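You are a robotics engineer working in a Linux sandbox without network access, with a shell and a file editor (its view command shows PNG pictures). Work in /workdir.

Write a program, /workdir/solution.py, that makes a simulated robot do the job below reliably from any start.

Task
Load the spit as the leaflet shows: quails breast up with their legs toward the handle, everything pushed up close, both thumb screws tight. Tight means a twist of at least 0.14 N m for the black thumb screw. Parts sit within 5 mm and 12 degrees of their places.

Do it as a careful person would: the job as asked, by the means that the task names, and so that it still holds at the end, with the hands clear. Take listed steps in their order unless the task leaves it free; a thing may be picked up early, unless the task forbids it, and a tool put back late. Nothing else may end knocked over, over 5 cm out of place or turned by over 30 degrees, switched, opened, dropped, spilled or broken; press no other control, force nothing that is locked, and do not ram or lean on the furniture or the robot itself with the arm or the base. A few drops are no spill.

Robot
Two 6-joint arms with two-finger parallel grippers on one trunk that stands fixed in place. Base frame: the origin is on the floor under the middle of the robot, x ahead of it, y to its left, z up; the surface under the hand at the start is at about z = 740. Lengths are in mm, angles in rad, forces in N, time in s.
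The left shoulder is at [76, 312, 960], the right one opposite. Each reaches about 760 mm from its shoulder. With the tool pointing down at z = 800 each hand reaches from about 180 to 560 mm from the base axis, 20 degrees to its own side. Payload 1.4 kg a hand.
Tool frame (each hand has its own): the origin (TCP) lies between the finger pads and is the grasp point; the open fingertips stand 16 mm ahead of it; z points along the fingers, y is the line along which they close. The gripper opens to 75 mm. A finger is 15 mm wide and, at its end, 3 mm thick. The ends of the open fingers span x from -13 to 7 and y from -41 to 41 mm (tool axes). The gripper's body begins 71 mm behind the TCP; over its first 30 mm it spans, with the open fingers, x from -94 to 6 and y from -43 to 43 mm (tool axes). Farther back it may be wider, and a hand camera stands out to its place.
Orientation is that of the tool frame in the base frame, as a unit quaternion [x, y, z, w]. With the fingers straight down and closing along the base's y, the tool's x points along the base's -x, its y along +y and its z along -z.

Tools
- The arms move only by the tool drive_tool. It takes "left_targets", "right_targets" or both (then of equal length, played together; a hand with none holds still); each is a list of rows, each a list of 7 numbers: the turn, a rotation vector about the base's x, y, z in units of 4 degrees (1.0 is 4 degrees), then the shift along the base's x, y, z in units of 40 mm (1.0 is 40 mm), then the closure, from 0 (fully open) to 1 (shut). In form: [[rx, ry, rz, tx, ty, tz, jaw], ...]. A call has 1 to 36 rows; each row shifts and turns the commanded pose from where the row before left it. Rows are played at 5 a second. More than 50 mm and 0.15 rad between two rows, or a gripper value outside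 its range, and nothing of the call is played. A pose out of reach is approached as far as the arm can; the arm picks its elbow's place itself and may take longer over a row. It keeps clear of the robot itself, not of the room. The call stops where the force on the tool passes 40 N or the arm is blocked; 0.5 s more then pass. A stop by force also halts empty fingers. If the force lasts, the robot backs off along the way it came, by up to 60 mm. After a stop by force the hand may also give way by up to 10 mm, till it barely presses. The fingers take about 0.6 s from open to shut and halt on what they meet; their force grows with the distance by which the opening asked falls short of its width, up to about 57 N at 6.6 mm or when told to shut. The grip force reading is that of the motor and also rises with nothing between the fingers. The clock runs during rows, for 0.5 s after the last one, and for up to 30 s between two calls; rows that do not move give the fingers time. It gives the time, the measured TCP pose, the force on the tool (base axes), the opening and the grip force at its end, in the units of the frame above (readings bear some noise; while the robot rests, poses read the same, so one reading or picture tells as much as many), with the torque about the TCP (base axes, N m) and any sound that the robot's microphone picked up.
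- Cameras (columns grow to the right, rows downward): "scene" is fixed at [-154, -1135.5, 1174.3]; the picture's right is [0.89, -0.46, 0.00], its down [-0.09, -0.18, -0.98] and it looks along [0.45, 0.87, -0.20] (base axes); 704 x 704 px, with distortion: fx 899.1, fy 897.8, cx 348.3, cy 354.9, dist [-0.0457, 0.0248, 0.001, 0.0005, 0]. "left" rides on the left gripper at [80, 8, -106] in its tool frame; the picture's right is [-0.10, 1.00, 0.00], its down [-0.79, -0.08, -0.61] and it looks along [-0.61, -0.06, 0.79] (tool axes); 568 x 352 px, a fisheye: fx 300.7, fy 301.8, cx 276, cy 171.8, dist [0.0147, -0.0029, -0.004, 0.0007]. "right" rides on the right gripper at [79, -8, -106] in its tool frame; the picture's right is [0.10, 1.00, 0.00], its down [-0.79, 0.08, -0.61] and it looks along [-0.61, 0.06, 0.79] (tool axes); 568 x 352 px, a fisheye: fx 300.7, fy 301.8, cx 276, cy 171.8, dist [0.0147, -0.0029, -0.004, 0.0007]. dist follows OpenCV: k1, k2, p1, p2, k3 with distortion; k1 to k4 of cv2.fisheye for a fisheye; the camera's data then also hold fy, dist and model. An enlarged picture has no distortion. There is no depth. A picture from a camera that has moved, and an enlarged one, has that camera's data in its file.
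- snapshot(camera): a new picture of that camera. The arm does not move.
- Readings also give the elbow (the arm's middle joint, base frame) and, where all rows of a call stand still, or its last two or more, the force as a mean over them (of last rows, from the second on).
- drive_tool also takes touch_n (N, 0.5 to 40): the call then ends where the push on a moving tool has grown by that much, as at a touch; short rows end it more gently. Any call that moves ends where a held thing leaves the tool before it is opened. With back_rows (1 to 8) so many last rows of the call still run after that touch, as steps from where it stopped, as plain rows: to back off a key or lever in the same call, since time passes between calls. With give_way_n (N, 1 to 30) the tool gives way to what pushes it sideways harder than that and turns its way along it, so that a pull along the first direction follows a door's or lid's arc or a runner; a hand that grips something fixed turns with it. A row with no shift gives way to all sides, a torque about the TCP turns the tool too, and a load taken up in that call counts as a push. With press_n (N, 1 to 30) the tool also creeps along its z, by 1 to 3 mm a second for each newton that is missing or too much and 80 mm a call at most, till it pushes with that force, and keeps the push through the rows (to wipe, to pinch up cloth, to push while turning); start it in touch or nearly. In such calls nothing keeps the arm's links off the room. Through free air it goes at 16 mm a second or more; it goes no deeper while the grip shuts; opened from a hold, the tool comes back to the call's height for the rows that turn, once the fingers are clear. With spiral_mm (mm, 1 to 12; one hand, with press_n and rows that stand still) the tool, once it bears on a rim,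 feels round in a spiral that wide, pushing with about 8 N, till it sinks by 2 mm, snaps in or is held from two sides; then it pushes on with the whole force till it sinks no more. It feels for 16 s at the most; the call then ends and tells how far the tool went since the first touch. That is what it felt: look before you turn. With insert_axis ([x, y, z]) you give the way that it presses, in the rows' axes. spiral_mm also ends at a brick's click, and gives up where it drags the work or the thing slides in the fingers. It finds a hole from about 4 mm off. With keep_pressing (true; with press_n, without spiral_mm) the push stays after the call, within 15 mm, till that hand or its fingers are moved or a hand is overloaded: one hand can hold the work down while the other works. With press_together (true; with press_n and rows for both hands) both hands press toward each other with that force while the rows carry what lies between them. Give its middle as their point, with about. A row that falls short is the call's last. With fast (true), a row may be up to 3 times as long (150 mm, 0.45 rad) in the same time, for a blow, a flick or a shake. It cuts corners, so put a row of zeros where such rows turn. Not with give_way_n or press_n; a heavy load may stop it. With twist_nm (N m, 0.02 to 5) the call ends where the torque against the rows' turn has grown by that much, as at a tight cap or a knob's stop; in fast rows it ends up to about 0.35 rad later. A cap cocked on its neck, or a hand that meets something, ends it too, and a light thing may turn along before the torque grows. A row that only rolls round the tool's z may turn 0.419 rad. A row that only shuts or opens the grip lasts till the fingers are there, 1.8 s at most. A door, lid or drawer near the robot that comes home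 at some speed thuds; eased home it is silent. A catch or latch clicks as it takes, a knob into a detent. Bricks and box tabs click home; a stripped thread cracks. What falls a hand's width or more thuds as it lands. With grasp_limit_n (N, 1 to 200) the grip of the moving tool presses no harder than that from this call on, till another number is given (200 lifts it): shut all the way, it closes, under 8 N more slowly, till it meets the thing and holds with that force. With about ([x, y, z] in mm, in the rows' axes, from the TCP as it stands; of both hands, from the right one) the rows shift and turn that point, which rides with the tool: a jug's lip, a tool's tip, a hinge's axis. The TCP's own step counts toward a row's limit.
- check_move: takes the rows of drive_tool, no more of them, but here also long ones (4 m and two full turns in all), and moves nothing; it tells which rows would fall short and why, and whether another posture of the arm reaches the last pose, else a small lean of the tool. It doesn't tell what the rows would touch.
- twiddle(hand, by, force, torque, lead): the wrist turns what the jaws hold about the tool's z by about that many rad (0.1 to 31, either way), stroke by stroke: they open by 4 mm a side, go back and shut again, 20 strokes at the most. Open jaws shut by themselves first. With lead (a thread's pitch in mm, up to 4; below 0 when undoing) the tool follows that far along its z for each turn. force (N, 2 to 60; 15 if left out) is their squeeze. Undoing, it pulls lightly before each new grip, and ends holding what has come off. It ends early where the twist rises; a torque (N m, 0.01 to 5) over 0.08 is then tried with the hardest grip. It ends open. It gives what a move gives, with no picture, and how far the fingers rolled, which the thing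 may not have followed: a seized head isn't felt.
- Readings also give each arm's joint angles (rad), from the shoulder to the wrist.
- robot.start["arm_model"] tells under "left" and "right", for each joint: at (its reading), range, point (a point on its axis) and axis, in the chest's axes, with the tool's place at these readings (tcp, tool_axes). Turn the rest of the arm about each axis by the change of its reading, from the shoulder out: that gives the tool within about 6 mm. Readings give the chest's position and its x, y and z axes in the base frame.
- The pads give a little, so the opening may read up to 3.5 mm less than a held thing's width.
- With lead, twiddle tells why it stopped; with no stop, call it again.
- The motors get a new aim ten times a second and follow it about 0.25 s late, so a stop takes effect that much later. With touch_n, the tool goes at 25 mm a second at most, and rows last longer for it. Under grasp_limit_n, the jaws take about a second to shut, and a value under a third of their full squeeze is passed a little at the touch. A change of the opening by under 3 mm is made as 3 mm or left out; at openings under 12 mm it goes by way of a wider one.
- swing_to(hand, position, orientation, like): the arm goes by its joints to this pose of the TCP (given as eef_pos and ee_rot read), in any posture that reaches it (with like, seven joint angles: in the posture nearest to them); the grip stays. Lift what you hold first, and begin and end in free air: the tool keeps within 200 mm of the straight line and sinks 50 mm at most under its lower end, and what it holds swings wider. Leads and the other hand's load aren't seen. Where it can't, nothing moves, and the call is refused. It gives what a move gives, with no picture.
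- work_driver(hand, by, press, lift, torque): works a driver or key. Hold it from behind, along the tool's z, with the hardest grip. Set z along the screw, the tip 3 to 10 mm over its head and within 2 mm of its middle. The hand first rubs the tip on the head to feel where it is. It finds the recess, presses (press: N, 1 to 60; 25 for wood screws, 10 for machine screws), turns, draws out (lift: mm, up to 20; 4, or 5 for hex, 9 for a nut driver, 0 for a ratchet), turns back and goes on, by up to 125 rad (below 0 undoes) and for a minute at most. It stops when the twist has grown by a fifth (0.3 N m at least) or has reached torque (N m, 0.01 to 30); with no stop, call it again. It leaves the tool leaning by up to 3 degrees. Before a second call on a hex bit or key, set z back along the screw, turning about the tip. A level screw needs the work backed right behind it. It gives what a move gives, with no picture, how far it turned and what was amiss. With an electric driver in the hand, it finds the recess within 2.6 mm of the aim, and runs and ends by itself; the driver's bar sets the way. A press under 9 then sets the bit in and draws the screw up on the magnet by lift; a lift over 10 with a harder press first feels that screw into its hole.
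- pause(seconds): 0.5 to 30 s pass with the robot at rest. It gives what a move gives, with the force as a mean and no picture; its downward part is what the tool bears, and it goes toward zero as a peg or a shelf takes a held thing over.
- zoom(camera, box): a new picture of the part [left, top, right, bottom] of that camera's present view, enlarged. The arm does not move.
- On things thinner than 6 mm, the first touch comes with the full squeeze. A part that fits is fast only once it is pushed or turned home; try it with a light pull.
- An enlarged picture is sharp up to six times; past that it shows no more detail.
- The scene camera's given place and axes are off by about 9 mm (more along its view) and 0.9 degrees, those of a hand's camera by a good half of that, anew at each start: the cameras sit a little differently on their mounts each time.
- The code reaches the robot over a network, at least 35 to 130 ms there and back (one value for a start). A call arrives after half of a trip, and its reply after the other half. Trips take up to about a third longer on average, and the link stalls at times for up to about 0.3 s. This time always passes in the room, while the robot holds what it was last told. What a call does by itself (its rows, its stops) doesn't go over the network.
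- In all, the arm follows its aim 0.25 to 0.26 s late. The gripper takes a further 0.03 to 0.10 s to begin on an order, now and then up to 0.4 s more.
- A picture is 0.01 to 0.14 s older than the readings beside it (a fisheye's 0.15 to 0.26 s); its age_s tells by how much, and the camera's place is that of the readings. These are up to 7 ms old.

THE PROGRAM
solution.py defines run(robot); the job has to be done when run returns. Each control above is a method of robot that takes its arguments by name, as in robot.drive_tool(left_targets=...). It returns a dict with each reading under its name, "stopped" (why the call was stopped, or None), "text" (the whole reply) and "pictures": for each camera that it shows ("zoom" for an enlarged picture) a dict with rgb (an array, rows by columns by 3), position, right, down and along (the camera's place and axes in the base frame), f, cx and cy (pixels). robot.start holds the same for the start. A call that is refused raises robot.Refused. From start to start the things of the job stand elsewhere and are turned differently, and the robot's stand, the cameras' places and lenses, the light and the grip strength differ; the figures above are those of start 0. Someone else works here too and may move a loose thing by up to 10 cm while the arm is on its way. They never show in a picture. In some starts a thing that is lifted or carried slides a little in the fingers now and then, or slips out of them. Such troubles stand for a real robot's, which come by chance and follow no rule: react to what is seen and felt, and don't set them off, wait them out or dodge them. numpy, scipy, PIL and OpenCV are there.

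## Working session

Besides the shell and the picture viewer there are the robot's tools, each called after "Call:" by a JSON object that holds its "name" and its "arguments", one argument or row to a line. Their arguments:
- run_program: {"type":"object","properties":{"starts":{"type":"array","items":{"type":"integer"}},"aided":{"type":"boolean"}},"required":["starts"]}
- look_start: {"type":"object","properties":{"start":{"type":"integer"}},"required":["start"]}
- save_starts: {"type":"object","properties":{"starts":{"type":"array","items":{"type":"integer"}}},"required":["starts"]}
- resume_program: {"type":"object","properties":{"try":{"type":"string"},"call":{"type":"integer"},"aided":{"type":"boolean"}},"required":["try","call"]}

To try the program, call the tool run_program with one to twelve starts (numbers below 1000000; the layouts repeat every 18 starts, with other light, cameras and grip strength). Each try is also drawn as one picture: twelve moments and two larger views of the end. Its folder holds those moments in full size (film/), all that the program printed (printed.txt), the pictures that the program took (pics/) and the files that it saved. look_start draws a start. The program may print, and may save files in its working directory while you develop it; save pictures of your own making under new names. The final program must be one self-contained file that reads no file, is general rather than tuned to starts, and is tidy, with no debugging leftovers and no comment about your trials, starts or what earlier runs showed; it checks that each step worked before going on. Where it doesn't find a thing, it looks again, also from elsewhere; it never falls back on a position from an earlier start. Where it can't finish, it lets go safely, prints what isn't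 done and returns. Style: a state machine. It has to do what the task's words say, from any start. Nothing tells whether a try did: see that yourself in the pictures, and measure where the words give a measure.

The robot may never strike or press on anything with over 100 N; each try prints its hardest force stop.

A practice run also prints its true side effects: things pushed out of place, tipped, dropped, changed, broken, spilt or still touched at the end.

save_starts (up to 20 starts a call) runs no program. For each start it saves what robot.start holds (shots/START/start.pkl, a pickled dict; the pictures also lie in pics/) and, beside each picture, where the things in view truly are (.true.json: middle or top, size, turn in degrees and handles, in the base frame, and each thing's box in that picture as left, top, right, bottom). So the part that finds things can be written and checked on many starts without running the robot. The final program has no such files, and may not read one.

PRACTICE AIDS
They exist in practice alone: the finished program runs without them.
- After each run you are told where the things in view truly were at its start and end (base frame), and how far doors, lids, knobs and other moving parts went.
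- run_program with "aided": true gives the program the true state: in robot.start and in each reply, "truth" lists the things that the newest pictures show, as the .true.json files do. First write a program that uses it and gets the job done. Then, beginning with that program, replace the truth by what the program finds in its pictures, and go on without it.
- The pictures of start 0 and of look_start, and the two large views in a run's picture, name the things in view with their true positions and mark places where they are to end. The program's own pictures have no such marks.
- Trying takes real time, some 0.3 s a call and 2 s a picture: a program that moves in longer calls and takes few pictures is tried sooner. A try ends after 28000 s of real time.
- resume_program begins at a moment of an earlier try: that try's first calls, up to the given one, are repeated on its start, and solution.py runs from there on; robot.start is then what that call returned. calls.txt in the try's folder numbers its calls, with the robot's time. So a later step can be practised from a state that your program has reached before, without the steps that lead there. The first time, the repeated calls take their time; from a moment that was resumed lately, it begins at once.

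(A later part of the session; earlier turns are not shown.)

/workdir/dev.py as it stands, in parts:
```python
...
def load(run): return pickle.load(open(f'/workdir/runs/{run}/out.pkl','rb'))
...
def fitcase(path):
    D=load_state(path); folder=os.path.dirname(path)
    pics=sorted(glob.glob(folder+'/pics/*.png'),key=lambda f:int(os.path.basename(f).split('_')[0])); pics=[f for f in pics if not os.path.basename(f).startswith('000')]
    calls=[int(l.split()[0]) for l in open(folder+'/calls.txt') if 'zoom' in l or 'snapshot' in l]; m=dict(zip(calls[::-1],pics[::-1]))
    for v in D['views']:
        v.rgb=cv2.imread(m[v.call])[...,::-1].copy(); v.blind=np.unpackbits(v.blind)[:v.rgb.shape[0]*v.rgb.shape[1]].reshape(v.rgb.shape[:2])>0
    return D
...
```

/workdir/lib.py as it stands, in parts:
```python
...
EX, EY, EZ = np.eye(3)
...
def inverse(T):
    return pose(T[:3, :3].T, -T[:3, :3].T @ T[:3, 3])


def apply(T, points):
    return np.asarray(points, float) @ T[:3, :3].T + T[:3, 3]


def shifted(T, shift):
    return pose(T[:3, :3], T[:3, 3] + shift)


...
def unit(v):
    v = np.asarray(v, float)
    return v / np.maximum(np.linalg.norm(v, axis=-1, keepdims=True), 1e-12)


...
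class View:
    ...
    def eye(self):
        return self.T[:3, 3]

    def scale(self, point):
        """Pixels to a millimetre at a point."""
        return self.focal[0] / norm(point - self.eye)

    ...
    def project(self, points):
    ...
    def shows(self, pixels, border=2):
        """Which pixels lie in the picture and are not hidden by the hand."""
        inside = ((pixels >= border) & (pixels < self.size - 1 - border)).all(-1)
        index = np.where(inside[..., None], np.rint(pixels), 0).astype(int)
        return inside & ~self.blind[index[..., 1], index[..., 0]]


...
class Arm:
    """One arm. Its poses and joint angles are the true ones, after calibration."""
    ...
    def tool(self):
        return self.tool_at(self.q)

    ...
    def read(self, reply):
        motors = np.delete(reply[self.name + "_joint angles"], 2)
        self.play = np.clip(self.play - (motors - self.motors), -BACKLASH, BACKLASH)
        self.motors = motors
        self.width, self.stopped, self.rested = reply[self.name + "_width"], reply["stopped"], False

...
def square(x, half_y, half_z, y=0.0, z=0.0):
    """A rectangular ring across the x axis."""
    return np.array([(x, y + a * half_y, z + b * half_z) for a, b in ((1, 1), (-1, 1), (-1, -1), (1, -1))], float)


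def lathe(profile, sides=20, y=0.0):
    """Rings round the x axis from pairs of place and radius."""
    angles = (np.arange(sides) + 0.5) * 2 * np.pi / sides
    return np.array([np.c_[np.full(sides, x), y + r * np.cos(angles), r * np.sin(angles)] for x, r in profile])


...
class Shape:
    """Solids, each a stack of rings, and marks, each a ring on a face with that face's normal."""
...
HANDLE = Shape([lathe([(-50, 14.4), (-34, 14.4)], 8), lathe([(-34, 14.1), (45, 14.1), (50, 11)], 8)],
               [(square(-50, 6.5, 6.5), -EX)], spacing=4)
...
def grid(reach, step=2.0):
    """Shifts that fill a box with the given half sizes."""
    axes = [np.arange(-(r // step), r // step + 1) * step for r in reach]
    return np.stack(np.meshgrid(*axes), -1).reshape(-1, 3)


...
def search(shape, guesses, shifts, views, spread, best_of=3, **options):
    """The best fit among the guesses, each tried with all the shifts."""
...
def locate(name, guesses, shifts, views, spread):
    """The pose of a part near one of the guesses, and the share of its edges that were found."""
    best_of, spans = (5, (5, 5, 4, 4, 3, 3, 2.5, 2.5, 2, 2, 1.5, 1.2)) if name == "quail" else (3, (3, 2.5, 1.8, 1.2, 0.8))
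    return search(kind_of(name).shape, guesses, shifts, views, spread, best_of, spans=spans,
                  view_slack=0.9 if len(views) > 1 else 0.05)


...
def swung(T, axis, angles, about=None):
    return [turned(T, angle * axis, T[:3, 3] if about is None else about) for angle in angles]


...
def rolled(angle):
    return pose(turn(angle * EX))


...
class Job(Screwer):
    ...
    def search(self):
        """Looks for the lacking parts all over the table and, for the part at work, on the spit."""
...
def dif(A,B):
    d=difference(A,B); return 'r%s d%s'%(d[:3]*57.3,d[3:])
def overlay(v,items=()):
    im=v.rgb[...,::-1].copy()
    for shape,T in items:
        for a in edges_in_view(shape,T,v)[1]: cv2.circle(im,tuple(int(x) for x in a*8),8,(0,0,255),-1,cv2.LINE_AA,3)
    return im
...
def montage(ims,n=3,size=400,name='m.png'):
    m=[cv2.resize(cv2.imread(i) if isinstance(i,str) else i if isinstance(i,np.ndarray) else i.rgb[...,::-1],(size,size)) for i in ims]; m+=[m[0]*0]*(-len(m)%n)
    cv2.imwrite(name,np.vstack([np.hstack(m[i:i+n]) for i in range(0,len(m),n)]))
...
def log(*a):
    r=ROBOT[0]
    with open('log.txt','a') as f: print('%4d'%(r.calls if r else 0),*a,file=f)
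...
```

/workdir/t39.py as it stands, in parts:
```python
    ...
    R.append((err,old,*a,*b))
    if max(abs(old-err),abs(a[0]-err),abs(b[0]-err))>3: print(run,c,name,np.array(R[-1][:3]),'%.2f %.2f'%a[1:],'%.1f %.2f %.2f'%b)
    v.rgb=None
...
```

```bash
cd /workdir && python3 - <<'E'
import cv2,numpy as np
fs=['048_start1/f0834','048_start1/f0839','048_start1/f0945','048_start14/f0517','048_start13/f0762','048_start13/f1213','048_start12/f0835','048_start10/f0438']
ims=[cv2.imread(f'runs/{f}_check_hold.jpg') for f in fs]
cv2.imwrite('v/a.png',np.vstack([np.hstack(ims[:4]),np.hstack(ims[4:])]))
E
```

```text
(no output)
```

View /workdir/v/a.png

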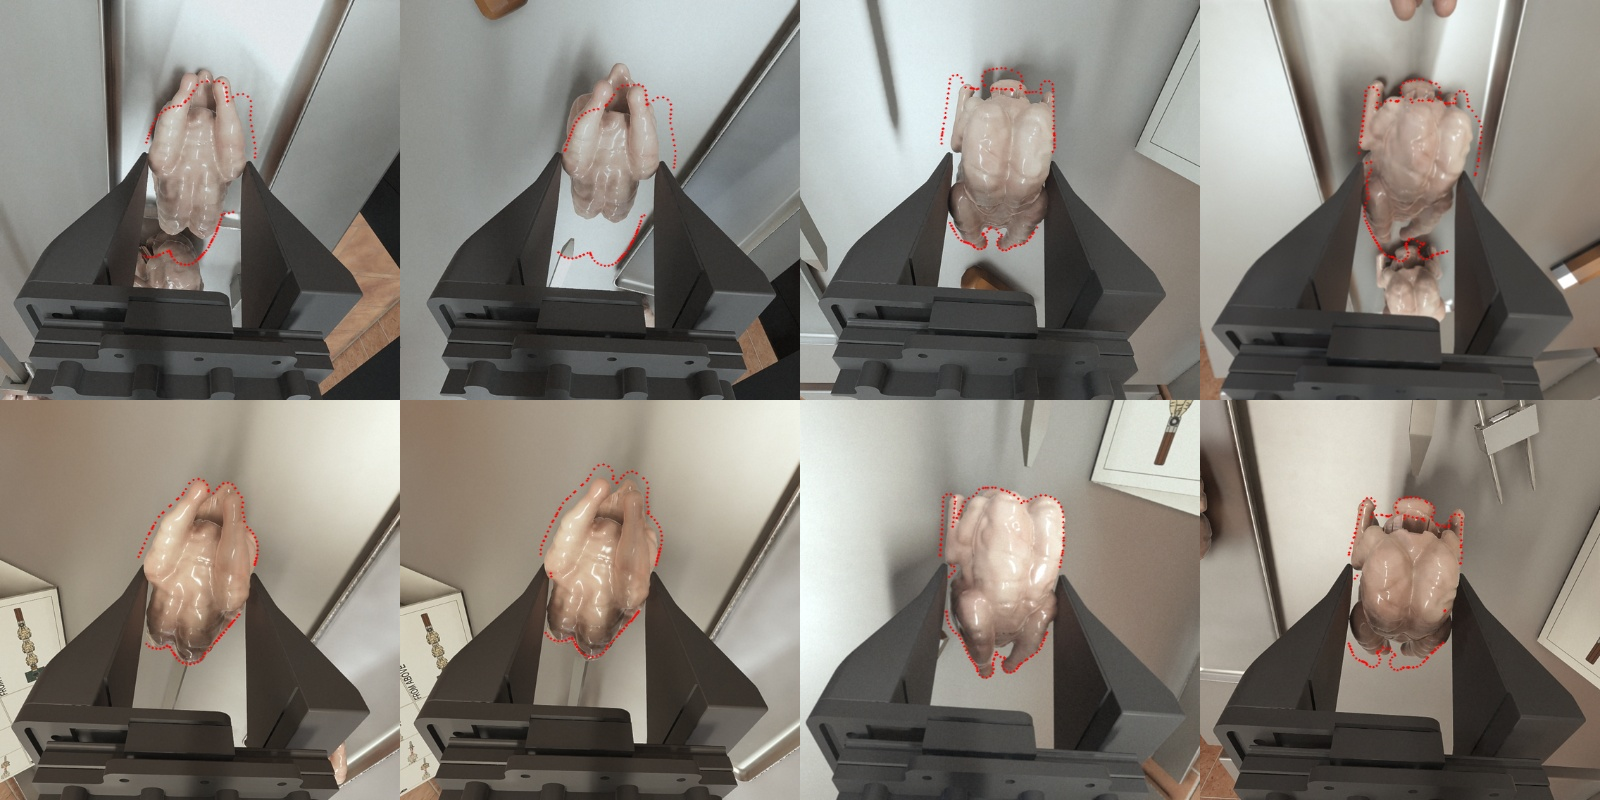

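```bash
cd /workdir && cat > t47.py <<'E'
from dev import *
start=pickle.load(open('shots/0/start.pkl','rb'))
class R: pass
rb=R(); rb.start=start; arm=Arm(rb,'right',-1)
for f in sorted(glob.glob('runs/048_start%s/f*_check_hold_qu.pkl'%sys.argv[1])):
    D=fitcase(f); v=D['views'][0]; tool=v.T@inverse(arm.mount); tips=apply(tool,(0,0,8)); T0=D['guesses'][0]
    t0=time.time()
    def G(slides,pitches,yaws): return [shifted(b,s*tool[:3,2]) for s in slides for a in swung(T0,tool[:3,1],pitches,tips) for b in swung(a,tool[:3,2],yaws,tips)]
    T,fd=locate('quail',G((0,5),(0,),(0,-.1,.1,-.2,.2)),grid([5,6,0],1.)@tool[:3,:3].T,[v],D['spread'])
    print(f[9:22],'%.2f -> %.2f'%(D['f'],fd),dif(inverse(T0)@T,np.eye(4)),T[:3,3],D['truth'])
    if fd<.52:
        T,fd=locate('quail',G((2,10,18),(0,-.15,.15,-.3,.3),(0,-.15,.15)),grid([12,5,0],1.5)@tool[:3,:3].T,[v],D['spread'])
        print('                   => %.2f'%fd,dif(inverse(T0)@T,np.eye(4)),T[:3,3],'%.1fs'%(time.time()-t0))
E
(timeout 500 python3 t47.py '[126]' ; timeout 200 python3 t47.py '1[04]') > o1.txt & (timeout 500 python3 t47.py '1[123]';timeout 500 python3 t47.py '27') > o2.txt; wait; cat o1.txt o2.txt
```

```text
start1/f0493_ 0.58 -> 0.60 r[ 0.8 -2.   0.9] d[ 2.2 -0.1 -3. ] [ 340.6 -266.6  782.6] TRUE [341, -263, 790] y-98 t1
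start1/f0498_ 0.67 -> 0.70 r[ 0.3 -0.3 -1. ] d[ 0.8 -0.1 -1.5] [ 487.5 -264.1  823.2] TRUE [489, -262, 830] y-91 t1
start1/f0667_ 0.68 -> 0.67 r[-0.5 -0.5  0.6] d[ 1.2 -0.6 -3. ] [ 335.8 -389.6  784.4] TRUE [337, -387, 790] y-90 t1
start1/f0834_ 0.37 -> 0.31 r[-0.2  0.4  5.6] d[-3.1 -1.2 -4.7] [ 349.8 -133.7  782.2] TRUE [355, -129, 771] y-90 t1
                   => 0.54 r[  0.6 -16.9  -0.5] d[ -6.7   0.7 -14.3] [ 351.8 -130.2  772.7] 0.7s
start1/f0839_ 0.39 -> 0.39 r[-0.4 -0.3  0.7] d[-0.4 -3.9 -0.5] [ 480.4 -260.2  820.7] TRUE [485, -262, 803] y-78 t19
                   => 0.39 r[  4.6 -17.1  10.8] d[  6.6   0.1 -19. ] [ 484.4 -267.   802.1] 0.7s
start1/f0945_ 0.42 -> 0.64 r[ 0.1 -1.8 -0.1] d[ 2.8  0.6 -6.8] [ 579.  -167.1  784.3] TRUE [581, -165, 791] y-93 t1
start1/f0950_ 0.40 -> 0.62 r[-0.2 -1.4 -2.3] d[ 6.3  1.9 -6.2] [ 485.4 -267.8  810.3] TRUE [487, -266, 817] y-93 t3
start2/f0355_ 0.63 -> 0.67 r[ 0.8 -1.1 -5.6] d[ 1.3  1.1 -4.1] [ 390.9 -293.8  780.9] TRUE [388, -290, 789] y-92 t1
start2/f0360_ 0.58 -> 0.62 r[ 1.9 -3.4 -0.6] d[ 2.2  0.6 -2.7] [ 589.9 -212.5  814.5] TRUE [588, -208, 822] y-90 t3
start2/f0600_ 0.73 -> 0.76 r[ 1.2  1.8 -2.9] d[-5.9  2.1 -4.8] [385.2 -37.7 777.1] TRUE [387, -40, 787] y-89 t1
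start2/f0605_ 0.66 -> 0.71 r[-1.1  2.4  0.4] d[-2.7  1.1 -3.6] [ 591.3 -207.1  815.3] TRUE [591, -212, 828] y-90 t2
start2/f0837_ 0.72 -> 0.73 r[ 0.5  1.7 -3. ] d[-4.6  1.9 -5. ] [ 387.9 -164.5  779.2] TRUE [387, -167, 790] y-99 t0
start2/f0842_ 0.71 -> 0.71 r[ 0.3  0.8 -0.1] d[-1.1  0.2 -0.8] [ 586.8 -209.7  813.7] TRUE [587, -213, 825] y-90 t1
start6/f0364_ 0.64 -> 0.69 r[-1.  -1.9  0.3] d[ 2.9 -2.1 -3.3] [ 309.3 -343.1  784.2] TRUE [310, -340, 792] y-83 t0
start6/f0369_ 0.69 -> 0.72 r[-1.7 -1.  -0.7] d[ 0.5 -0.3 -1.1] [ 486.8 -212.1  818.7] TRUE [489, -210, 827] y-91 t2
start6/f0556_ 0.77 -> 0.68 r[-0.1 -0.8  1. ] d[ 1.1 -0.8 -1.7] [ 297.  -217.5  785.2] TRUE [299, -216, 792] y-91 t1
start6/f0561_ 0.75 -> 0.73 r[ 0.3 -0.2 -0.1] d[ 0.3 -0.  -0.7] [ 488.7 -213.4  820.1] TRUE [490, -212, 828] y-90 t1
start6/f0838_ 0.74 -> 0.74 r[-0.2 -0.8  0.7] d[-2.4 -0.6 -3.1] [295.6 -90.5 784.7] TRUE [299, -90, 792] y-83 t0
start6/f0843_ 0.78 -> 0.78 r[-0.3  0.5 -0. ] d[-0.5 -0.2 -0.8] [ 486.3 -209.9  817. ] TRUE [489, -210, 826] y-90 t1
start6/f0858_ 0.81 -> 0.81 r[-0.4  0.7  0.2] d[ 0.5 -0.9 -0.4] [ 488.1 -211.8  819.3] TRUE [490, -213, 829] y-90 t3
start6/f0869_ 0.70 -> 0.69 r[-0.  -0.2  0.6] d[0.7 0.5 0.2] [ 488.6 -209.8  821.2] TRUE [491, -211, 830] y-90 t6
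start6/f0922_ 0.68 -> 0.75 r[0.7 1.4 0.5] d[-4.   2.3 -4.6] [293.8 -91.8 779.5] TRUE [295, -93, 789] y-84 t1
start6/f0927_ 0.65 -> 0.65 r[ 0.4  2.1 -4.8] d[ 0.   0.8 -0.7] [ 488.6 -210.8  818.2] TRUE [490, -212, 826] y-95 t2
start10/f0407 0.67 -> 0.73 r[ 0.2 -2.2  0.8] d[ 3.9  1.5 -2.2] [ 367.7 -387.1  780.7] TRUE [372, -384, 788] y-89 t1
start10/f0412 0.66 -> 0.70 r[ 0.4 -0.8 -0.5] d[ 1.6  0.4 -1.5] [ 536.  -265.1  819.7] TRUE [539, -261, 827] y-91 t1
start10/f0425 0.44 -> 0.54 r[ 0.7  1.9 -1. ] d[ 0.5  2.5 -3.1] [ 536.5 -262.8  817.2] TRUE [540, -260, 826] y-90 t9
start10/f0438 0.33 -> 0.33 r[ 0.  -0.  -1.9] d[-5.2  1.1 -0.8] [ 536.9 -257.8  819.1] TRUE [541, -265, 825] y-90 t14
                   => 0.63 r[ 0.3 13.4  0.3] d[ 3.4  2.4 -2.6] [ 538.1 -266.4  817.4] 0.7s
start10/f0482 0.56 -> 0.64 r[ 0.5 -1.6  1. ] d[ 3.5  0.6 -3.4] [ 371.7 -262.9  783.3] TRUE [375, -261, 791] y-97 t1
start10/f0487 0.68 -> 0.71 r[ 0.2 -0.5 -0.3] d[ 1.3 -0.3 -2.1] [ 535.6 -264.   820.2] TRUE [539, -260, 828] y-90 t1
start10/f0701 0.65 -> 0.69 r[ 0.3 -1.7  0.7] d[ 3.8 -1.  -3.6] [ 376.8 -137.4  781.8] TRUE [379, -136, 789] y-87 t1
start10/f0706 0.68 -> 0.68 r[ 0.3 -0.3 -0.2] d[ 0.7  0.2 -0.7] [ 534.9 -263.8  819.1] TRUE [538, -261, 826] y-90 t1
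start10/f0903 0.73 -> 0.78 r[-0.3  2.5  0.6] d[-1.5 -0.7 -3.5] [ 361.7 -381.5  778.4] TRUE [369, -383, 788] y-88 t1
start10/f0908 0.74 -> 0.75 r[0.3 0.9 0.3] d[ 0.2 -0.1 -1. ] [ 534.9 -261.8  819.7] TRUE [541, -261, 829] y-90 t1
start14/f0517 0.32 -> 0.38 r[ 0.3  1.3 -5.9] d[-2.2  2.1 -5.6] [ 452.1 -308.4  779.7] TRUE [452, -310, 772] y-86 t9
                   => 0.50 r[-1.2  3.  -8.1] d[  1.2   2.2 -18.4] [ 452.9 -311.6  766.9] 0.7s
start14/f0555 0.59 -> 0.60 r[ 1.  -1.7 -3.9] d[ 0.8  1.1 -1.6] [ 413.  -194.2  780.9] TRUE [412, -193, 787] y-71 t0
start14/f0562 0.70 -> 0.69 r[-0.1  0.3 -0.5] d[ 0.1 -0.1 -1.1] [ 585.4 -260.8  814.6] TRUE [586, -259, 822] y-91 t3
start14/f0810 0.52 -> 0.70 r[ 1.5 -1.5 -5.8] d[ 3.4  2.1 -2.9] [ 491.9 -432.6  781.5] TRUE [491, -430, 789] y-75 t1
start14/f0815 0.51 -> 0.51 r[ 0.4 -1.2 -2.1] d[-0.   0.4 -1. ] [ 586.6 -262.8  814.8] TRUE [586, -261, 820] y-92 t3
                   => 0.52 r[ 1.7 -6.1 -2.3] d[ 1.2  0.4 -3.6] [ 586.6 -264.   812.2] 0.8s
start14/f0990 0.74 -> 0.76 r[ 0.7  1.2 -1.1] d[-2.5  2.6 -5.4] [ 452.8 -310.2  778.4] TRUE [452, -312, 788] y-86 t1
start14/f0995 0.68 -> 0.69 r[-0.8  2.5  1. ] d[-1.9  1.3 -3.2] [ 587.2 -260.2  813.5] TRUE [587, -262, 825] y-91 t2
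start11/f0515 0.64 -> 0.66 r[ 0.1 -2.5 -0.2] d[ 3.6 -0.1 -3.4] [ 391.6 -380.3  782.9] TRUE [393, -378, 791] y-84 t0
start11/f0520 0.65 -> 0.65 r[ 0.1 -0.5 -0.3] d[ 0.7  0.2 -0.7] [ 534.8 -212.2  818.3] TRUE [537, -210, 826] y-90 t1
start11/f0778 0.63 -> 0.66 r[ 0.6 -0.9  1.5] d[ 1.9 -0.5 -4.1] [ 382.9 -254.2  784.3] TRUE [386, -252, 791] y-92 t1
start11/f0783 0.61 -> 0.62 r[-0.2 -0.7 -1. ] d[ 0.8  0.1 -1.1] [ 534.2 -210.5  818.6] TRUE [538, -208, 827] y-91 t1
start11/f1033 0.60 -> 0.64 r[-0.2 -2.3  0.2] d[ 3.6  0.1 -3. ] [ 372.8 -132.2  778. ] TRUE [375, -129, 787] y-83 t1
start11/f1038 0.64 -> 0.64 r[-0.2 -0.5  0. ] d[ 0.8 -0.  -0.9] [ 534.9 -209.1  818.6] TRUE [538, -207, 827] y-90 t2
start12/f0442 0.56 -> 0.57 r[-1.2  1.6 -6. ] d[-3.5  0.4 -0.6] [ 439.5 -271.9  783.2] TRUE [442, -272, 787] y-96 t1
start12/f0447 0.52 -> 0.55 r[ 1.2 -2.5 -2.2] d[ 2.1  3.3 -4.3] [ 639.7 -163.6  811.8] TRUE [638, -163, 820] y-91 t3
start12/f0830 0.57 -> 0.70 r[ 1.6 -2.2 -1.8] d[-0.5  3.9 -3.2] [ 442.9 -149.9  776.5] TRUE [442, -149, 784] y-97 t1
start12/f0835 0.47 -> 0.60 r[ 1.1 -3.  -0.6] d[ 2.   1.5 -4.4] [ 637.7 -163.2  812.4] TRUE [636, -162, 821] y-90 t3
start12/f1282 0.51 -> 0.53 r[-0.9  1.3 -5.2] d[ 0.4  1.  -1.5] [ 430.2 -442.9  782.5] TRUE [432, -442, 787] y-99 t2
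start12/f1287 0.58 -> 0.58 r[ 1.2 -1.5 -1.7] d[ 1.4  3.  -3.3] [ 641.6 -166.4  814.8] TRUE [640, -166, 823] y-92 t1
start13/f0757 0.55 -> 0.70 r[ 2.1  2.2 -5.2] d[-3.4  1.9 -6. ] [ 447.8 -112.5  778. ] TRUE [449, -111, 788] y-101 t1
start13/f0762 0.47 -> 0.67 r[ 0.8 -1.6  1. ] d[-2.9  0.2 -7.5] [ 590.8 -164.2  813.3] TRUE [592, -162, 827] y-90 t2
start13/f1001 0.43 -> 0.62 r[-0.3  0.7 -4.5] d[ 5.4  3.4 -4. ] [ 449.4 -240.7  779.3] TRUE [448, -235, 787] y-91 t4
start13/f1006 0.46 -> 0.47 r[ 0.6 -1.  -1.2] d[ 3.9  1.8 -4.3] [ 587.3 -170.9  812.1] TRUE [586, -164, 821] y-93 t3
                   => 0.50 r[ 1.2 -6.5 -2.9] d[ 7.1  3.1 -7.7] [ 588.5 -174.1  808.7] 0.6s
start13/f1208 0.52 -> 0.68 r[ 0.5  1.4 -5.9] d[-3.   0.2 -6. ] [445.8  13.8 775.2] TRUE [447, 16, 785] y-92 t1
start13/f1213 0.38 -> 0.74 r[ 0.   0.9 -3. ] d[-6.1 -0.6 -7. ] [ 586.9 -159.7  810.4] TRUE [588, -159, 823] y-94 t1
start27/f0495 0.62 -> 0.70 r[-0.3 -1.4  0.2] d[ 4.9 -0.2 -3. ] [ 353.4 -498.2  781.9] TRUE [357, -495, 790] y-88 t1
start27/f0500 0.64 -> 0.65 r[-0.4 -0.6 -0.6] d[ 0.6  0.2 -0.8] [ 534.9 -364.1  816.6] TRUE [538, -362, 826] y-91 t2
start27/f0758 0.68 -> 0.68 r[ 0.3 -0.9  1.2] d[ 4.   0.7 -0.7] [ 351.  -372.7  783.6] TRUE [355, -370, 790] y-96 t1
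start27/f0763 0.68 -> 0.68 r[0.7 0.  0.1] d[ 0.3 -0.  -0.5] [ 533.8 -361.   816.1] TRUE [537, -358, 825] y-89 t1
start27/f0928 0.61 -> 0.70 r[ 0.7 -0.9 -0.3] d[ 2.6  0.4 -3.5] [ 357.7 -247.1  783.5] TRUE [362, -245, 791] y-87 t0
start27/f0933 0.67 -> 0.66 r[ 0.6 -0.1  0.1] d[ 1.4  0.2 -1. ] [ 536.1 -362.2  817.5] TRUE [539, -359, 826] y-90 t1
```

```bash
cd /workdir && cat > t48.py <<'E'
import re,glob,numpy as np
N=lambda s:np.array(re.findall(r'-?\d+\.?\d*',s),float)
for r in sorted(glob.glob('runs/04[678]_*')):
    L=open(r+'/log.txt').read().split('\n'); rod=None; mount=False
    for i,l in enumerate(L):
        if '  rod [' in l and 'before' not in l: a=N(l); rod=a[1:4]+a[4:7]/57.3*490
        if 'STATE' in l: mount='mount quail' in l
        if mount and 'check_hold quail' in l:
            a=N(l); est=a[2:5]; true=a[12:15]; err=N(L[i+1])[1:4] if 'rod_error' in L[i+1] else np.zeros(3)
            nxt=[x for x in L[i+1:i+5] if 'slide' in x]
            if len(true)==3: print(r[5:],int(a[0]),'f%.2f'%a[1],'z %.1f'%(true[2]+rod[2]-(est-err)[2]),'x %.1f'%((true[0]+rod[0]-(est-err)[0]+35)%50-25),'t%d'%a[16],'err',err,nxt[0][7:75] if nxt else '')
E
python3 t48.py
```

```text
046_start0 468 f0.43 z 828.8 x -0.6 t1 err [0. 0. 0.] slide right 27.6/28.0 r[0.2 -1.1 -0.5] d[3.9 -0.7 8.4] 54.0
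046_start0 468 f0.53 z 828.7 x -2.1 t1 err [ 0.5 -0.   0.1] slide right 27.6/28.0 r[0.2 -1.1 -0.5] d[3.9 -0.7 8.4] 54.0
046_start15 323 f0.69 z 827.9 x -1.0 t1 err [ 1. -0.  0.] slide right 26.8/28.0 r[0.0 0.0 -0.4] d[0.6 0.0 -1.9] 53.8
046_start15 539 f0.69 z 827.3 x -1.4 t0 err [ 0.2 -0.   0. ] slide right 30.3/28.0 r[0.2 0.3 -0.1] d[0.2 0.0 -0.8] 53.0
046_start15 696 f0.72 z 827.9 x -0.7 t1 err [ 1.  -0.   0.1] slide right 27.7/28.0 r[0.2 0.3 -0.0] d[1.1 0.0 -1.0] 53.4
046_start17 559 f0.45 z 824.8 x -1.8 t2 err [0. 0. 0.] slide right 27.3/28.0 r[0.3 -0.0 -0.1] d[-0.6 -0.0 0.1] 51.9
046_start17 559 f0.48 z 825.7 x -1.7 t2 err [ 0. -0.  0.] slide right 27.3/28.0 r[0.3 -0.0 -0.1] d[-0.6 -0.0 0.1] 51.9
046_start17 738 f0.59 z 826.7 x -1.3 t0 err [ 0. -0.  0.] slide right 27.1/28.0 r[0.3 0.6 -0.0] d[-2.1 0.0 -2.1] 53.0
046_start2 426 f0.67 z 827.9 x -0.6 t1 err [-0.5 -0.  -0.1] slide right 28.6/28.0 r[0.1 0.2 -0.1] d[-1.7 -0.0 -1.1] 54.9
046_start7 649 f0.66 z 830.3 x -1.4 t2 err [ 0. -0. -0.] OUBLE Dropped the quail has slipped out of the right hand ['mount', 
046_start9 370 f0.53 z 828.4 x -1.1 t1 err [0. 0. 0.] slide right 27.4/28.0 r[0.2 0.5 -0.2] d[-1.9 -0.0 -4.6] 53.6
046_start9 370 f0.63 z 830.4 x -1.5 t1 err [0. 0. 0.] slide right 27.4/28.0 r[0.2 0.5 -0.2] d[-1.9 -0.0 -4.6] 53.6
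047_start10 427 f0.71 z 828.7 x 0.9 t1 err [ 3.  -0.   0.2] slide right 31.7/32.0 r[0.2 0.1 0.4] d[-0.8 0.0 0.5] 54.1
047_start11 652 f0.63 z 827.3 x -1.3 t2 err [ 0. -0.  0.] slide right 32.0/32.0 r[-0.2 0.2 -0.1] d[-0.6 0.0 -1.9] 53.4
047_start14 414 f0.60 z 827.7 x -0.1 t1 err [ 1.9 -0.   0.6] slide right 30.9/32.0 r[0.6 0.9 -0.1] d[-4.6 0.0 -3.2] 52.9
047_start16 471 f0.55 z 827.6 x -0.7 t1 err [1.7 0.  0.6] slide right 32.0/32.0 r[0.4 -0.3 -0.2] d[0.5 0.0 0.8] 53.0
047_start16 720 f0.57 z 827.7 x -1.2 t2 err [0.9 0.  0.3] slide right 32.4/32.0 r[0.5 -0.5 0.1] d[0.3 0.0 1.8] 52.3
047_start16 883 f0.69 z 828.7 x -0.1 t1 err [ 0.5 -0.   0. ] slide right 32.0/32.0 r[0.3 0.1 -0.0] d[-1.5 -0.0 -1.5] 52.8
047_start18 417 f0.62 z 827.6 x -0.8 t1 err [0.2 0.  0.1] slide right 32.1/32.0 r[0.1 -0.1 0.1] d[0.0 -0.0 0.4] 55.3
047_start27 659 f0.66 z 829.8 x -0.2 t2 err [0.7 0.  0. ] slide right 37.3/32.0 r[0.4 -0.0 0.7] d[-0.3 -0.1 0.5] 54.5
047_start27 894 f0.67 z 829.9 x 0.3 t1 err [0.7 0.  0. ] slide right 31.5/32.0 r[-0.2 0.0 -0.0] d[1.8 0.0 -2.2] 53.5
047_start27 1062 f0.67 z 830.7 x 0.1 t2 err [1.  0.  0.1] slide right 31.2/32.0 r[-0.0 0.3 -0.2] d[-0.6 -0.0 -2.8] 54.0
047_start3 882 f0.64 z 825.8 x -0.7 t2 err [ 0.  0. -0.] slide right 31.9/32.0 r[0.1 0.4 -0.0] d[-2.2 0.0 -3.6] 53.8
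047_start3 1094 f0.68 z 825.6 x 1.0 t1 err [1.  0.  0.1] slide right 32.3/32.0 r[-0.3 0.1 0.1] d[-1.5 -0.0 -1.1] 53.9
047_start3 1559 f0.67 z 825.1 x -0.5 t2 err [0. 0. 0.] slide right 32.1/32.0 r[-0.1 -0.1 0.4] d[0.1 -0.0 0.2] 53.8
047_start5 416 f0.67 z 825.3 x 0.6 t2 err [0.5 0.  0. ] slide right 31.6/32.0 r[0.1 0.2 0.1] d[-0.9 -0.0 0.3] 54.0
047_start5 656 f0.72 z 824.9 x -1.1 t2 err [0. 0. 0.] slide right 31.5/32.0 r[-0.0 0.2 -0.2] d[-0.9 -0.0 -1.6] 54.0
047_start5 824 f0.38 z 821.1 x 1.2 t2 err [0. 0. 0.] slide right 31.3/32.0 r[0.2 0.0 0.0] d[-1.5 -0.0 0.9] 54.3
047_start6 387 f0.77 z 827.5 x -0.7 t2 err [0. 0. 0.] slide right 34.0/32.0 r[-0.1 -0.0 0.3] d[0.2 0.0 -0.2] 54.3
047_start8 376 f0.63 z 826.1 x -0.7 t0 err [ 0. -0.  0.] slide right 31.1/32.0 r[0.4 -0.1 -0.1] d[-0.4 0.0 -1.7] 52.9
047_start8 778 f0.69 z 824.1 x -0.3 t0 err [ 0.7 -0.   0. ] slide right 33.7/32.0 r[0.1 0.2 0.0] d[-1.6 -0.0 1.6] 52.4
047_start8 1103 f0.71 z 824.3 x 0.2 t1 err [ 0.2 -0.   0. ] slide right 32.3/32.0 r[0.1 -0.1 -0.2] d[-0.3 0.0 -0.1] 52.4
048_start1 498 f0.67 z 829.2 x -2.7 t1 err [0. 0. 0.] slide right 30.9/32.0 r[-0.2 0.1 0.1] d[-0.5 -0.0 -0.7] 53.8
048_start1 839 f0.39 z 804.5 x 1.6 t19 err [ 1.2  0.  -0.2] slide right 31.6/32.0 r[0.2 0.0 -0.3] d[-0.1 -0.0 -1.4] 51.8
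048_start1 950 f0.40 z 822.9 x -0.6 t3 err [0. 0. 0.] slide right 32.1/32.0 r[-0.0 -0.2 0.3] d[0.0 -0.0 1.6] 51.4
048_start10 412 f0.66 z 827.8 x 0.4 t1 err [ 2.2 -0.   0.2] slide right 6.9/32.0 r[-0.7 -0.2 -1.1] d[2.1 -0.8 -0.3] 53.9
048_start10 425 f0.44 z 827.6 x 1.3 t9 err [ 2.2 -0.   0.1] slide right 9.6/32.0 r[-0.9 0.2 -1.0] d[0.1 -0.6 -2.1] 53.9
048_start10 438 f0.33 z 826.0 x 0.4 t14 err [0. 0. 0.] slide right 16.9/19.0 r[0.3 -0.2 -0.0] d[-0.2 1.0 0.0] 53.9
048_start10 487 f0.68 z 828.3 x 1.1 t1 err [ 2.5 -0.   0.2] slide right 30.8/32.0 r[-0.2 -0.2 -0.0] d[0.4 -0.0 0.0] 53.7
048_start10 706 f0.68 z 827.8 x -1.8 t1 err [-0.  0. -0.] slide right 32.4/32.0 r[0.0 0.8 0.2] d[-4.1 0.0 -0.9] 53.4
048_start10 908 f0.74 z 830.2 x 1.4 t1 err [ 0.2 -0.  -0. ] slide right 30.9/32.0 r[0.1 0.1 -0.1] d[-0.1 -0.0 -1.6] 54.1
048_start11 520 f0.65 z 827.7 x -2.0 t1 err [0. 0. 0.] slide right 32.5/32.0 r[0.0 0.0 0.3] d[-1.0 0.0 -0.4] 54.1
048_start11 783 f0.61 z 828.6 x 0.7 t1 err [1.2 0.  0. ] slide right 32.4/32.0 r[0.1 -0.2 0.2] d[0.3 -0.0 2.1] 53.4
048_start11 1038 f0.64 z 828.5 x -0.1 t2 err [1.  0.  0.1] slide right 30.9/32.0 r[0.1 -0.1 -0.4] d[1.2 0.5 -0.6] 53.4
048_start12 447 f0.52 z 825.0 x -0.7 t3 err [-0. -0. -0.] slide right 33.1/32.0 r[0.2 -0.1 0.5] d[-1.1 -0.0 4.6] 54.7
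048_start12 835 f0.47 z 825.5 x -0.9 t3 err [-0. -0. -0.] slide right 31.1/32.0 r[0.6 0.2 0.3] d[0.3 0.0 0.2] 56.3
048_start12 1287 f0.58 z 824.8 x -2.2 t1 err [-0. -0. -0.] slide right 31.5/32.0 r[-0.0 0.3 -0.0] d[-1.0 -0.0 -1.0] 54.7
048_start13 762 f0.47 z 825.8 x -2.4 t2 err [-1.5  0.  -0.3] slide right 33.3/32.0 r[0.2 0.2 0.2] d[-1.3 0.0 -1.4] 54.2
048_start13 1006 f0.46 z 824.6 x -1.2 t3 err [ 1.  -0.   0.7] slide right 32.8/32.0 r[0.2 -0.2 -0.0] d[-0.5 0.0 0.1] 54.5
048_start13 1213 f0.38 z 825.2 x -1.1 t1 err [-0.7  0.  -0.2] slide right 31.4/32.0 r[0.1 0.2 -0.0] d[-0.6 0.0 -2.3] 54.2
048_start14 562 f0.70 z 826.1 x -1.1 t3 err [ 0. -0.  0.] slide right 33.0/32.0 r[0.2 -0.7 0.4] d[2.1 -0.0 2.3] 53.3
048_start14 815 f0.51 z 824.4 x -0.9 t3 err [ 1.4 -0.   0.5] slide right 32.4/32.0 r[0.4 0.4 0.2] d[-3.0 0.0 -1.2] 52.5
048_start14 995 f0.68 z 828.4 x -1.3 t2 err [ 0. -0.  0.] slide right 31.6/32.0 r[0.1 0.1 -0.1] d[-0.3 0.0 -0.1] 55.5
048_start2 360 f0.58 z 824.4 x 0.4 t3 err [2.8 0.  1. ] slide right 31.8/32.0 r[0.6 -0.5 -0.1] d[2.0 0.0 3.9] 52.5
048_start2 605 f0.66 z 827.1 x -0.6 t2 err [-0.2 -0.  -0.1] slide right 32.9/32.0 r[0.4 0.2 -0.2] d[0.3 0.0 0.3] 55.4
048_start2 842 f0.71 z 829.1 x -0.8 t1 err [-0.2 -0.  -0.1] slide right 31.3/32.0 r[0.1 0.2 0.1] d[-0.3 -0.0 -0.4] 55.1
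048_start27 500 f0.64 z 830.6 x -1.3 t2 err [0. 0. 0.] slide right 31.3/32.0 r[-0.1 0.2 -0.0] d[-0.7 -0.0 -1.0] 54.0
048_start27 763 f0.68 z 830.2 x 0.6 t1 err [1.7 0.  0.1] slide right 32.9/32.0 r[-0.1 0.3 0.3] d[-0.1 -0.0 -2.1] 54.5
048_start27 933 f0.67 z 829.9 x -0.2 t1 err [1.2 0.  0.1] slide right 31.6/32.0 r[0.2 0.2 -0.1] d[-2.0 0.0 0.3] 54.2
048_start6 369 f0.69 z 829.0 x 0.3 t2 err [0. 0. 0.] slide right 33.8/32.0 r[0.5 0.3 0.0] d[-2.6 -0.0 0.9] 54.1
048_start6 561 f0.75 z 828.9 x -0.4 t1 err [0. 0. 0.] slide right 31.1/32.0 r[0.0 0.1 -0.0] d[-1.5 -0.0 -0.6] 54.1
048_start6 843 f0.78 z 830.0 x 0.2 t1 err [-0.7 -0.   0. ] slide right 8.2/32.0 r[-0.5 -0.2 -0.1] d[-0.1 -0.4 0.2] 53.3
048_start6 858 f0.81 z 830.7 x 0.6 t3 err [ 0.5  0.  -0. ] slide right 7.5/32.0 r[-1.0 -0.2 -0.0] d[0.8 -0.0 -0.1] 53.3
048_start6 869 f0.70 z 829.8 x -0.1 t6 err [-0.7 -0.   0. ] slide right 7.2/32.0 r[-0.5 0.2 -0.0] d[-1.3 -0.5 -0.1] 53.3
048_start6 927 f0.65 z 828.7 x -0.6 t2 err [-0.2 -0.  -0.1] slide right 33.1/32.0 r[0.2 0.1 0.2] d[-0.6 -0.0 -0.2] 54.3
```

```bash
cd /workdir && cat > t49.py <<'E'
from dev import *
ims=[]
SOCKET=Shape([lathe([(-50,14.4),(-47,14.4)],8)],[(square(-50,6.5,6.5),-EX)],spacing=1)
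for f in sorted(glob.glob('runs/048_*/f*_observe_ha.pkl')+glob.glob('runs/048_*/f*_take_ha.pkl')):
    D=fitcase(f); T=D['T']
    if D['f']<.4: continue
    for v in D['views']:
        m=apply(T,-50*EX); c=unit(m-v.eye)@T[:3,0]
        if c<.25 or not v.shows(v.project(m[None]))[0]: continue
        r=[search(SOCKET,[T@rolled(k*np.pi/4)],grid([2,2,2],1),[v],(.06,.01,.01,1.5,1.5,1.5),spans=(1.8,1.2,.8,.6),view_slack=.05) for k in (0,1)]
        print(len(ims),f[9:32],'c%.2f'%c,'%.2f %.2f'%(r[0][1],r[1][1]))
        im=overlay(v,[(HANDLE,T)]); u=v.project(m); h=int(22*v.scale(m))
        t=cv2.resize(cv2.getRectSubPix(im,(2*h,2*h),tuple(map(float,u))),(200,200)); cv2.putText(t,str(len(ims)),(3,15),0,.5,(0,255,255),1); ims.append(t)
montage(ims[:48],8,200,'v/a.png')
E
timeout 500 python3 t49.py
```

```text
0 start10/f1367_take_ha.p c0.30 0.47 0.38
1 start10/f1391_observe_h c0.32 0.47 0.32
2 start13/f1386_observe_h c0.40 0.50 0.36
3 start13/f1418_take_ha.p c0.71 0.69 0.23
4 start14/f1174_observe_h c0.45 0.50 0.29
5 start14/f1196_observe_h c0.41 0.49 0.27
6 start14/f1203_observe_h c0.49 0.54 0.23
7 start14/f1207_take_ha.p c0.85 0.72 0.49
8 start14/f1231_observe_h c0.48 0.26 0.32
9 start14/f1478_observe_h c0.42 0.34 0.29
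10 start14/f1482_take_ha.p c0.53 0.62 0.43
11 start14/f1505_observe_h c0.44 0.54 0.41
12 start14/f1685_observe_h c0.28 0.53 0.35
13 start14/f1888_observe_h c0.29 0.44 0.34
14 start14/f2096_observe_h c0.29 0.48 0.39
15 start14/f2103_observe_h c0.29 0.45 0.35
16 start14/f2303_observe_h c0.28 0.43 0.37
17 start14/f2512_observe_h c0.29 0.48 0.36
18 start14/f2728_observe_h c0.28 0.48 0.36
19 start14/f2942_observe_h c0.28 0.44 0.34
20 start14/f2949_observe_h c0.44 0.57 0.24
21 start14/f3145_observe_h c0.29 0.49 0.37
22 start14/f3152_observe_h c0.29 0.44 0.36
23 start2/f1093_observe_ha c0.37 0.54 0.36
24 start2/f1097_take_ha.pk c0.27 0.64 0.49
25 start2/f1123_observe_ha c0.33 0.51 0.35
26 start6/f1095_observe_ha c0.33 0.46 0.29
27 start6/f1099_take_ha.pk c0.45 0.71 0.29
```

View /workdir/v/a.png

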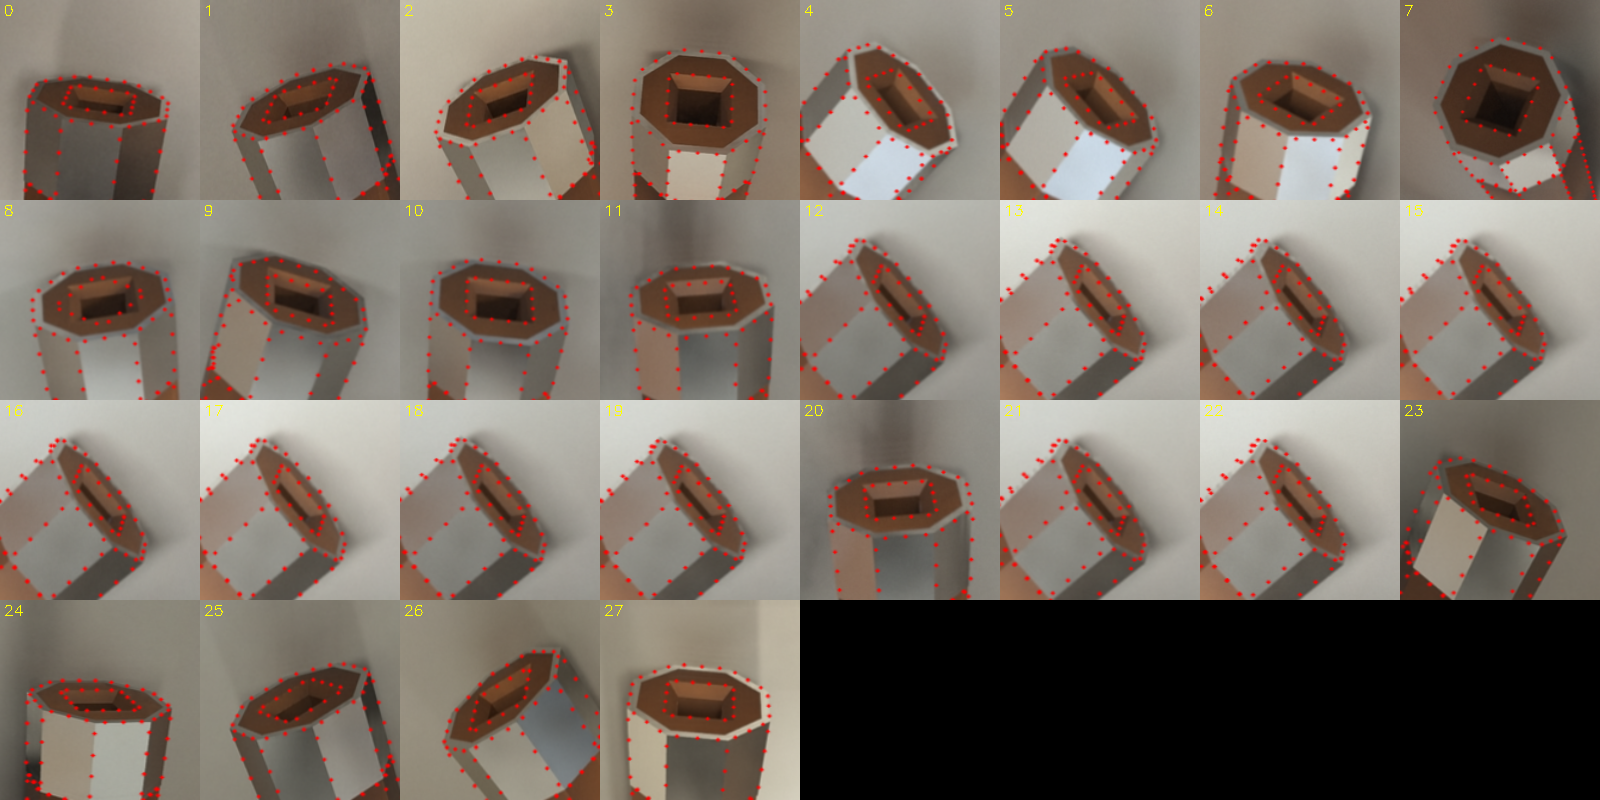

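```bash
cd /workdir && cat > t49.py <<'E'
from dev import *
A=Shape([],[(square(-50,6.2,6.2),-EX)],spacing=.7)
B=Shape([],[(square(-50,6.2,6.2),-EX),(square(-46,4.4,4.4),-EX)],spacing=.7)
C=Shape([],[(square(-50,6.4,6.4),-EX),(square(-47,4.4,4.4),-EX)],spacing=.7)
n=0
for f in sorted(glob.glob('runs/048_*/f*_observe_ha.pkl')+glob.glob('runs/048_*/f*_take_ha.pkl')):
    D=fitcase(f); T=D['T']
    if D['f']<.4: continue
    for v in D['views']:
        m=apply(T,-50*EX); c=unit(m-v.eye)@T[:3,0]
        if c<.25 or not v.shows(v.project(m[None]))[0]: continue
        print(n,f[9:32],'c%.2f'%c,*['| %.2f %.2f'%tuple(search(S,[T@rolled(k*np.pi/4)],grid([0,2,2],.5)@T[:3,:3].T,[v],(.04,.01,.01,1,1,1),spans=(1.2,.8,.6),view_slack=.05)[1] for k in (0,1)) for S in (A,B,C)]); n+=1
E
timeout 500 python3 t49.py
```

```text
0 start10/f1367_take_ha.p c0.30 | 0.70 0.27 | 0.41 0.26 | 0.44 0.24
1 start10/f1391_observe_h c0.32 | 0.81 0.14 | 0.54 0.19 | 0.55 0.23
2 start13/f1386_observe_h c0.40 | 0.80 0.20 | 0.47 0.22 | 0.50 0.23
3 start13/f1418_take_ha.p c0.71 | 0.96 0.06 | 0.72 0.05 | 0.74 0.06
4 start14/f1174_observe_h c0.45 | 0.57 0.13 | 0.53 0.18 | 0.39 0.11
5 start14/f1196_observe_h c0.41 | 0.56 0.07 | 0.40 0.22 | 0.47 0.13
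6 start14/f1203_observe_h c0.49 | 0.74 0.11 | 0.29 0.18 | 0.51 0.15
7 start14/f1207_take_ha.p c0.85 | 0.40 0.04 | 0.58 0.03 | 0.51 0.04
8 start14/f1231_observe_h c0.48 | 0.07 0.61 | 0.18 0.43 | 0.15 0.59
9 start14/f1478_observe_h c0.42 | 0.54 0.13 | 0.36 0.10 | 0.60 0.18
10 start14/f1482_take_ha.p c0.53 | 0.75 0.07 | 0.55 0.14 | 0.65 0.10
11 start14/f1505_observe_h c0.44 | 0.70 0.10 | 0.59 0.16 | 0.52 0.11
12 start14/f1685_observe_h c0.28 | 0.73 0.25 | 0.43 0.24 | 0.53 0.32
13 start14/f1888_observe_h c0.29 | 0.68 0.09 | 0.40 0.28 | 0.51 0.32
14 start14/f2096_observe_h c0.29 | 0.74 0.36 | 0.44 0.24 | 0.53 0.19
15 start14/f2103_observe_h c0.29 | 0.74 0.43 | 0.43 0.31 | 0.52 0.33
16 start14/f2303_observe_h c0.28 | 0.64 0.27 | 0.38 0.27 | 0.51 0.28
17 start14/f2512_observe_h c0.29 | 0.69 0.31 | 0.22 0.26 | 0.53 0.35
18 start14/f2728_observe_h c0.28 | 0.68 0.28 | 0.40 0.28 | 0.52 0.29
19 start14/f2942_observe_h c0.28 | 0.68 0.26 | 0.40 0.30 | 0.52 0.26
20 start14/f2949_observe_h c0.44 | 0.64 0.15 | 0.58 0.14 | 0.56 0.19
21 start14/f3145_observe_h c0.29 | 0.65 0.43 | 0.38 0.28 | 0.50 0.28
22 start14/f3152_observe_h c0.29 | 0.68 0.13 | 0.39 0.28 | 0.50 0.32
23 start2/f1093_observe_ha c0.37 | 0.88 0.11 | 0.53 0.22 | 0.56 0.22
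24 start2/f1097_take_ha.pk c0.27 | 0.87 0.27 | 0.27 0.27 | 0.62 0.25
25 start2/f1123_observe_ha c0.33 | 0.67 0.15 | 0.41 0.19 | 0.55 0.20
26 start6/f1095_observe_ha c0.33 | 0.69 0.16 | 0.42 0.18 | 0.64 0.20
27 start6/f1099_take_ha.pk c0.45 | 0.71 0.16 | 0.60 0.18 | 0.60 0.16
```

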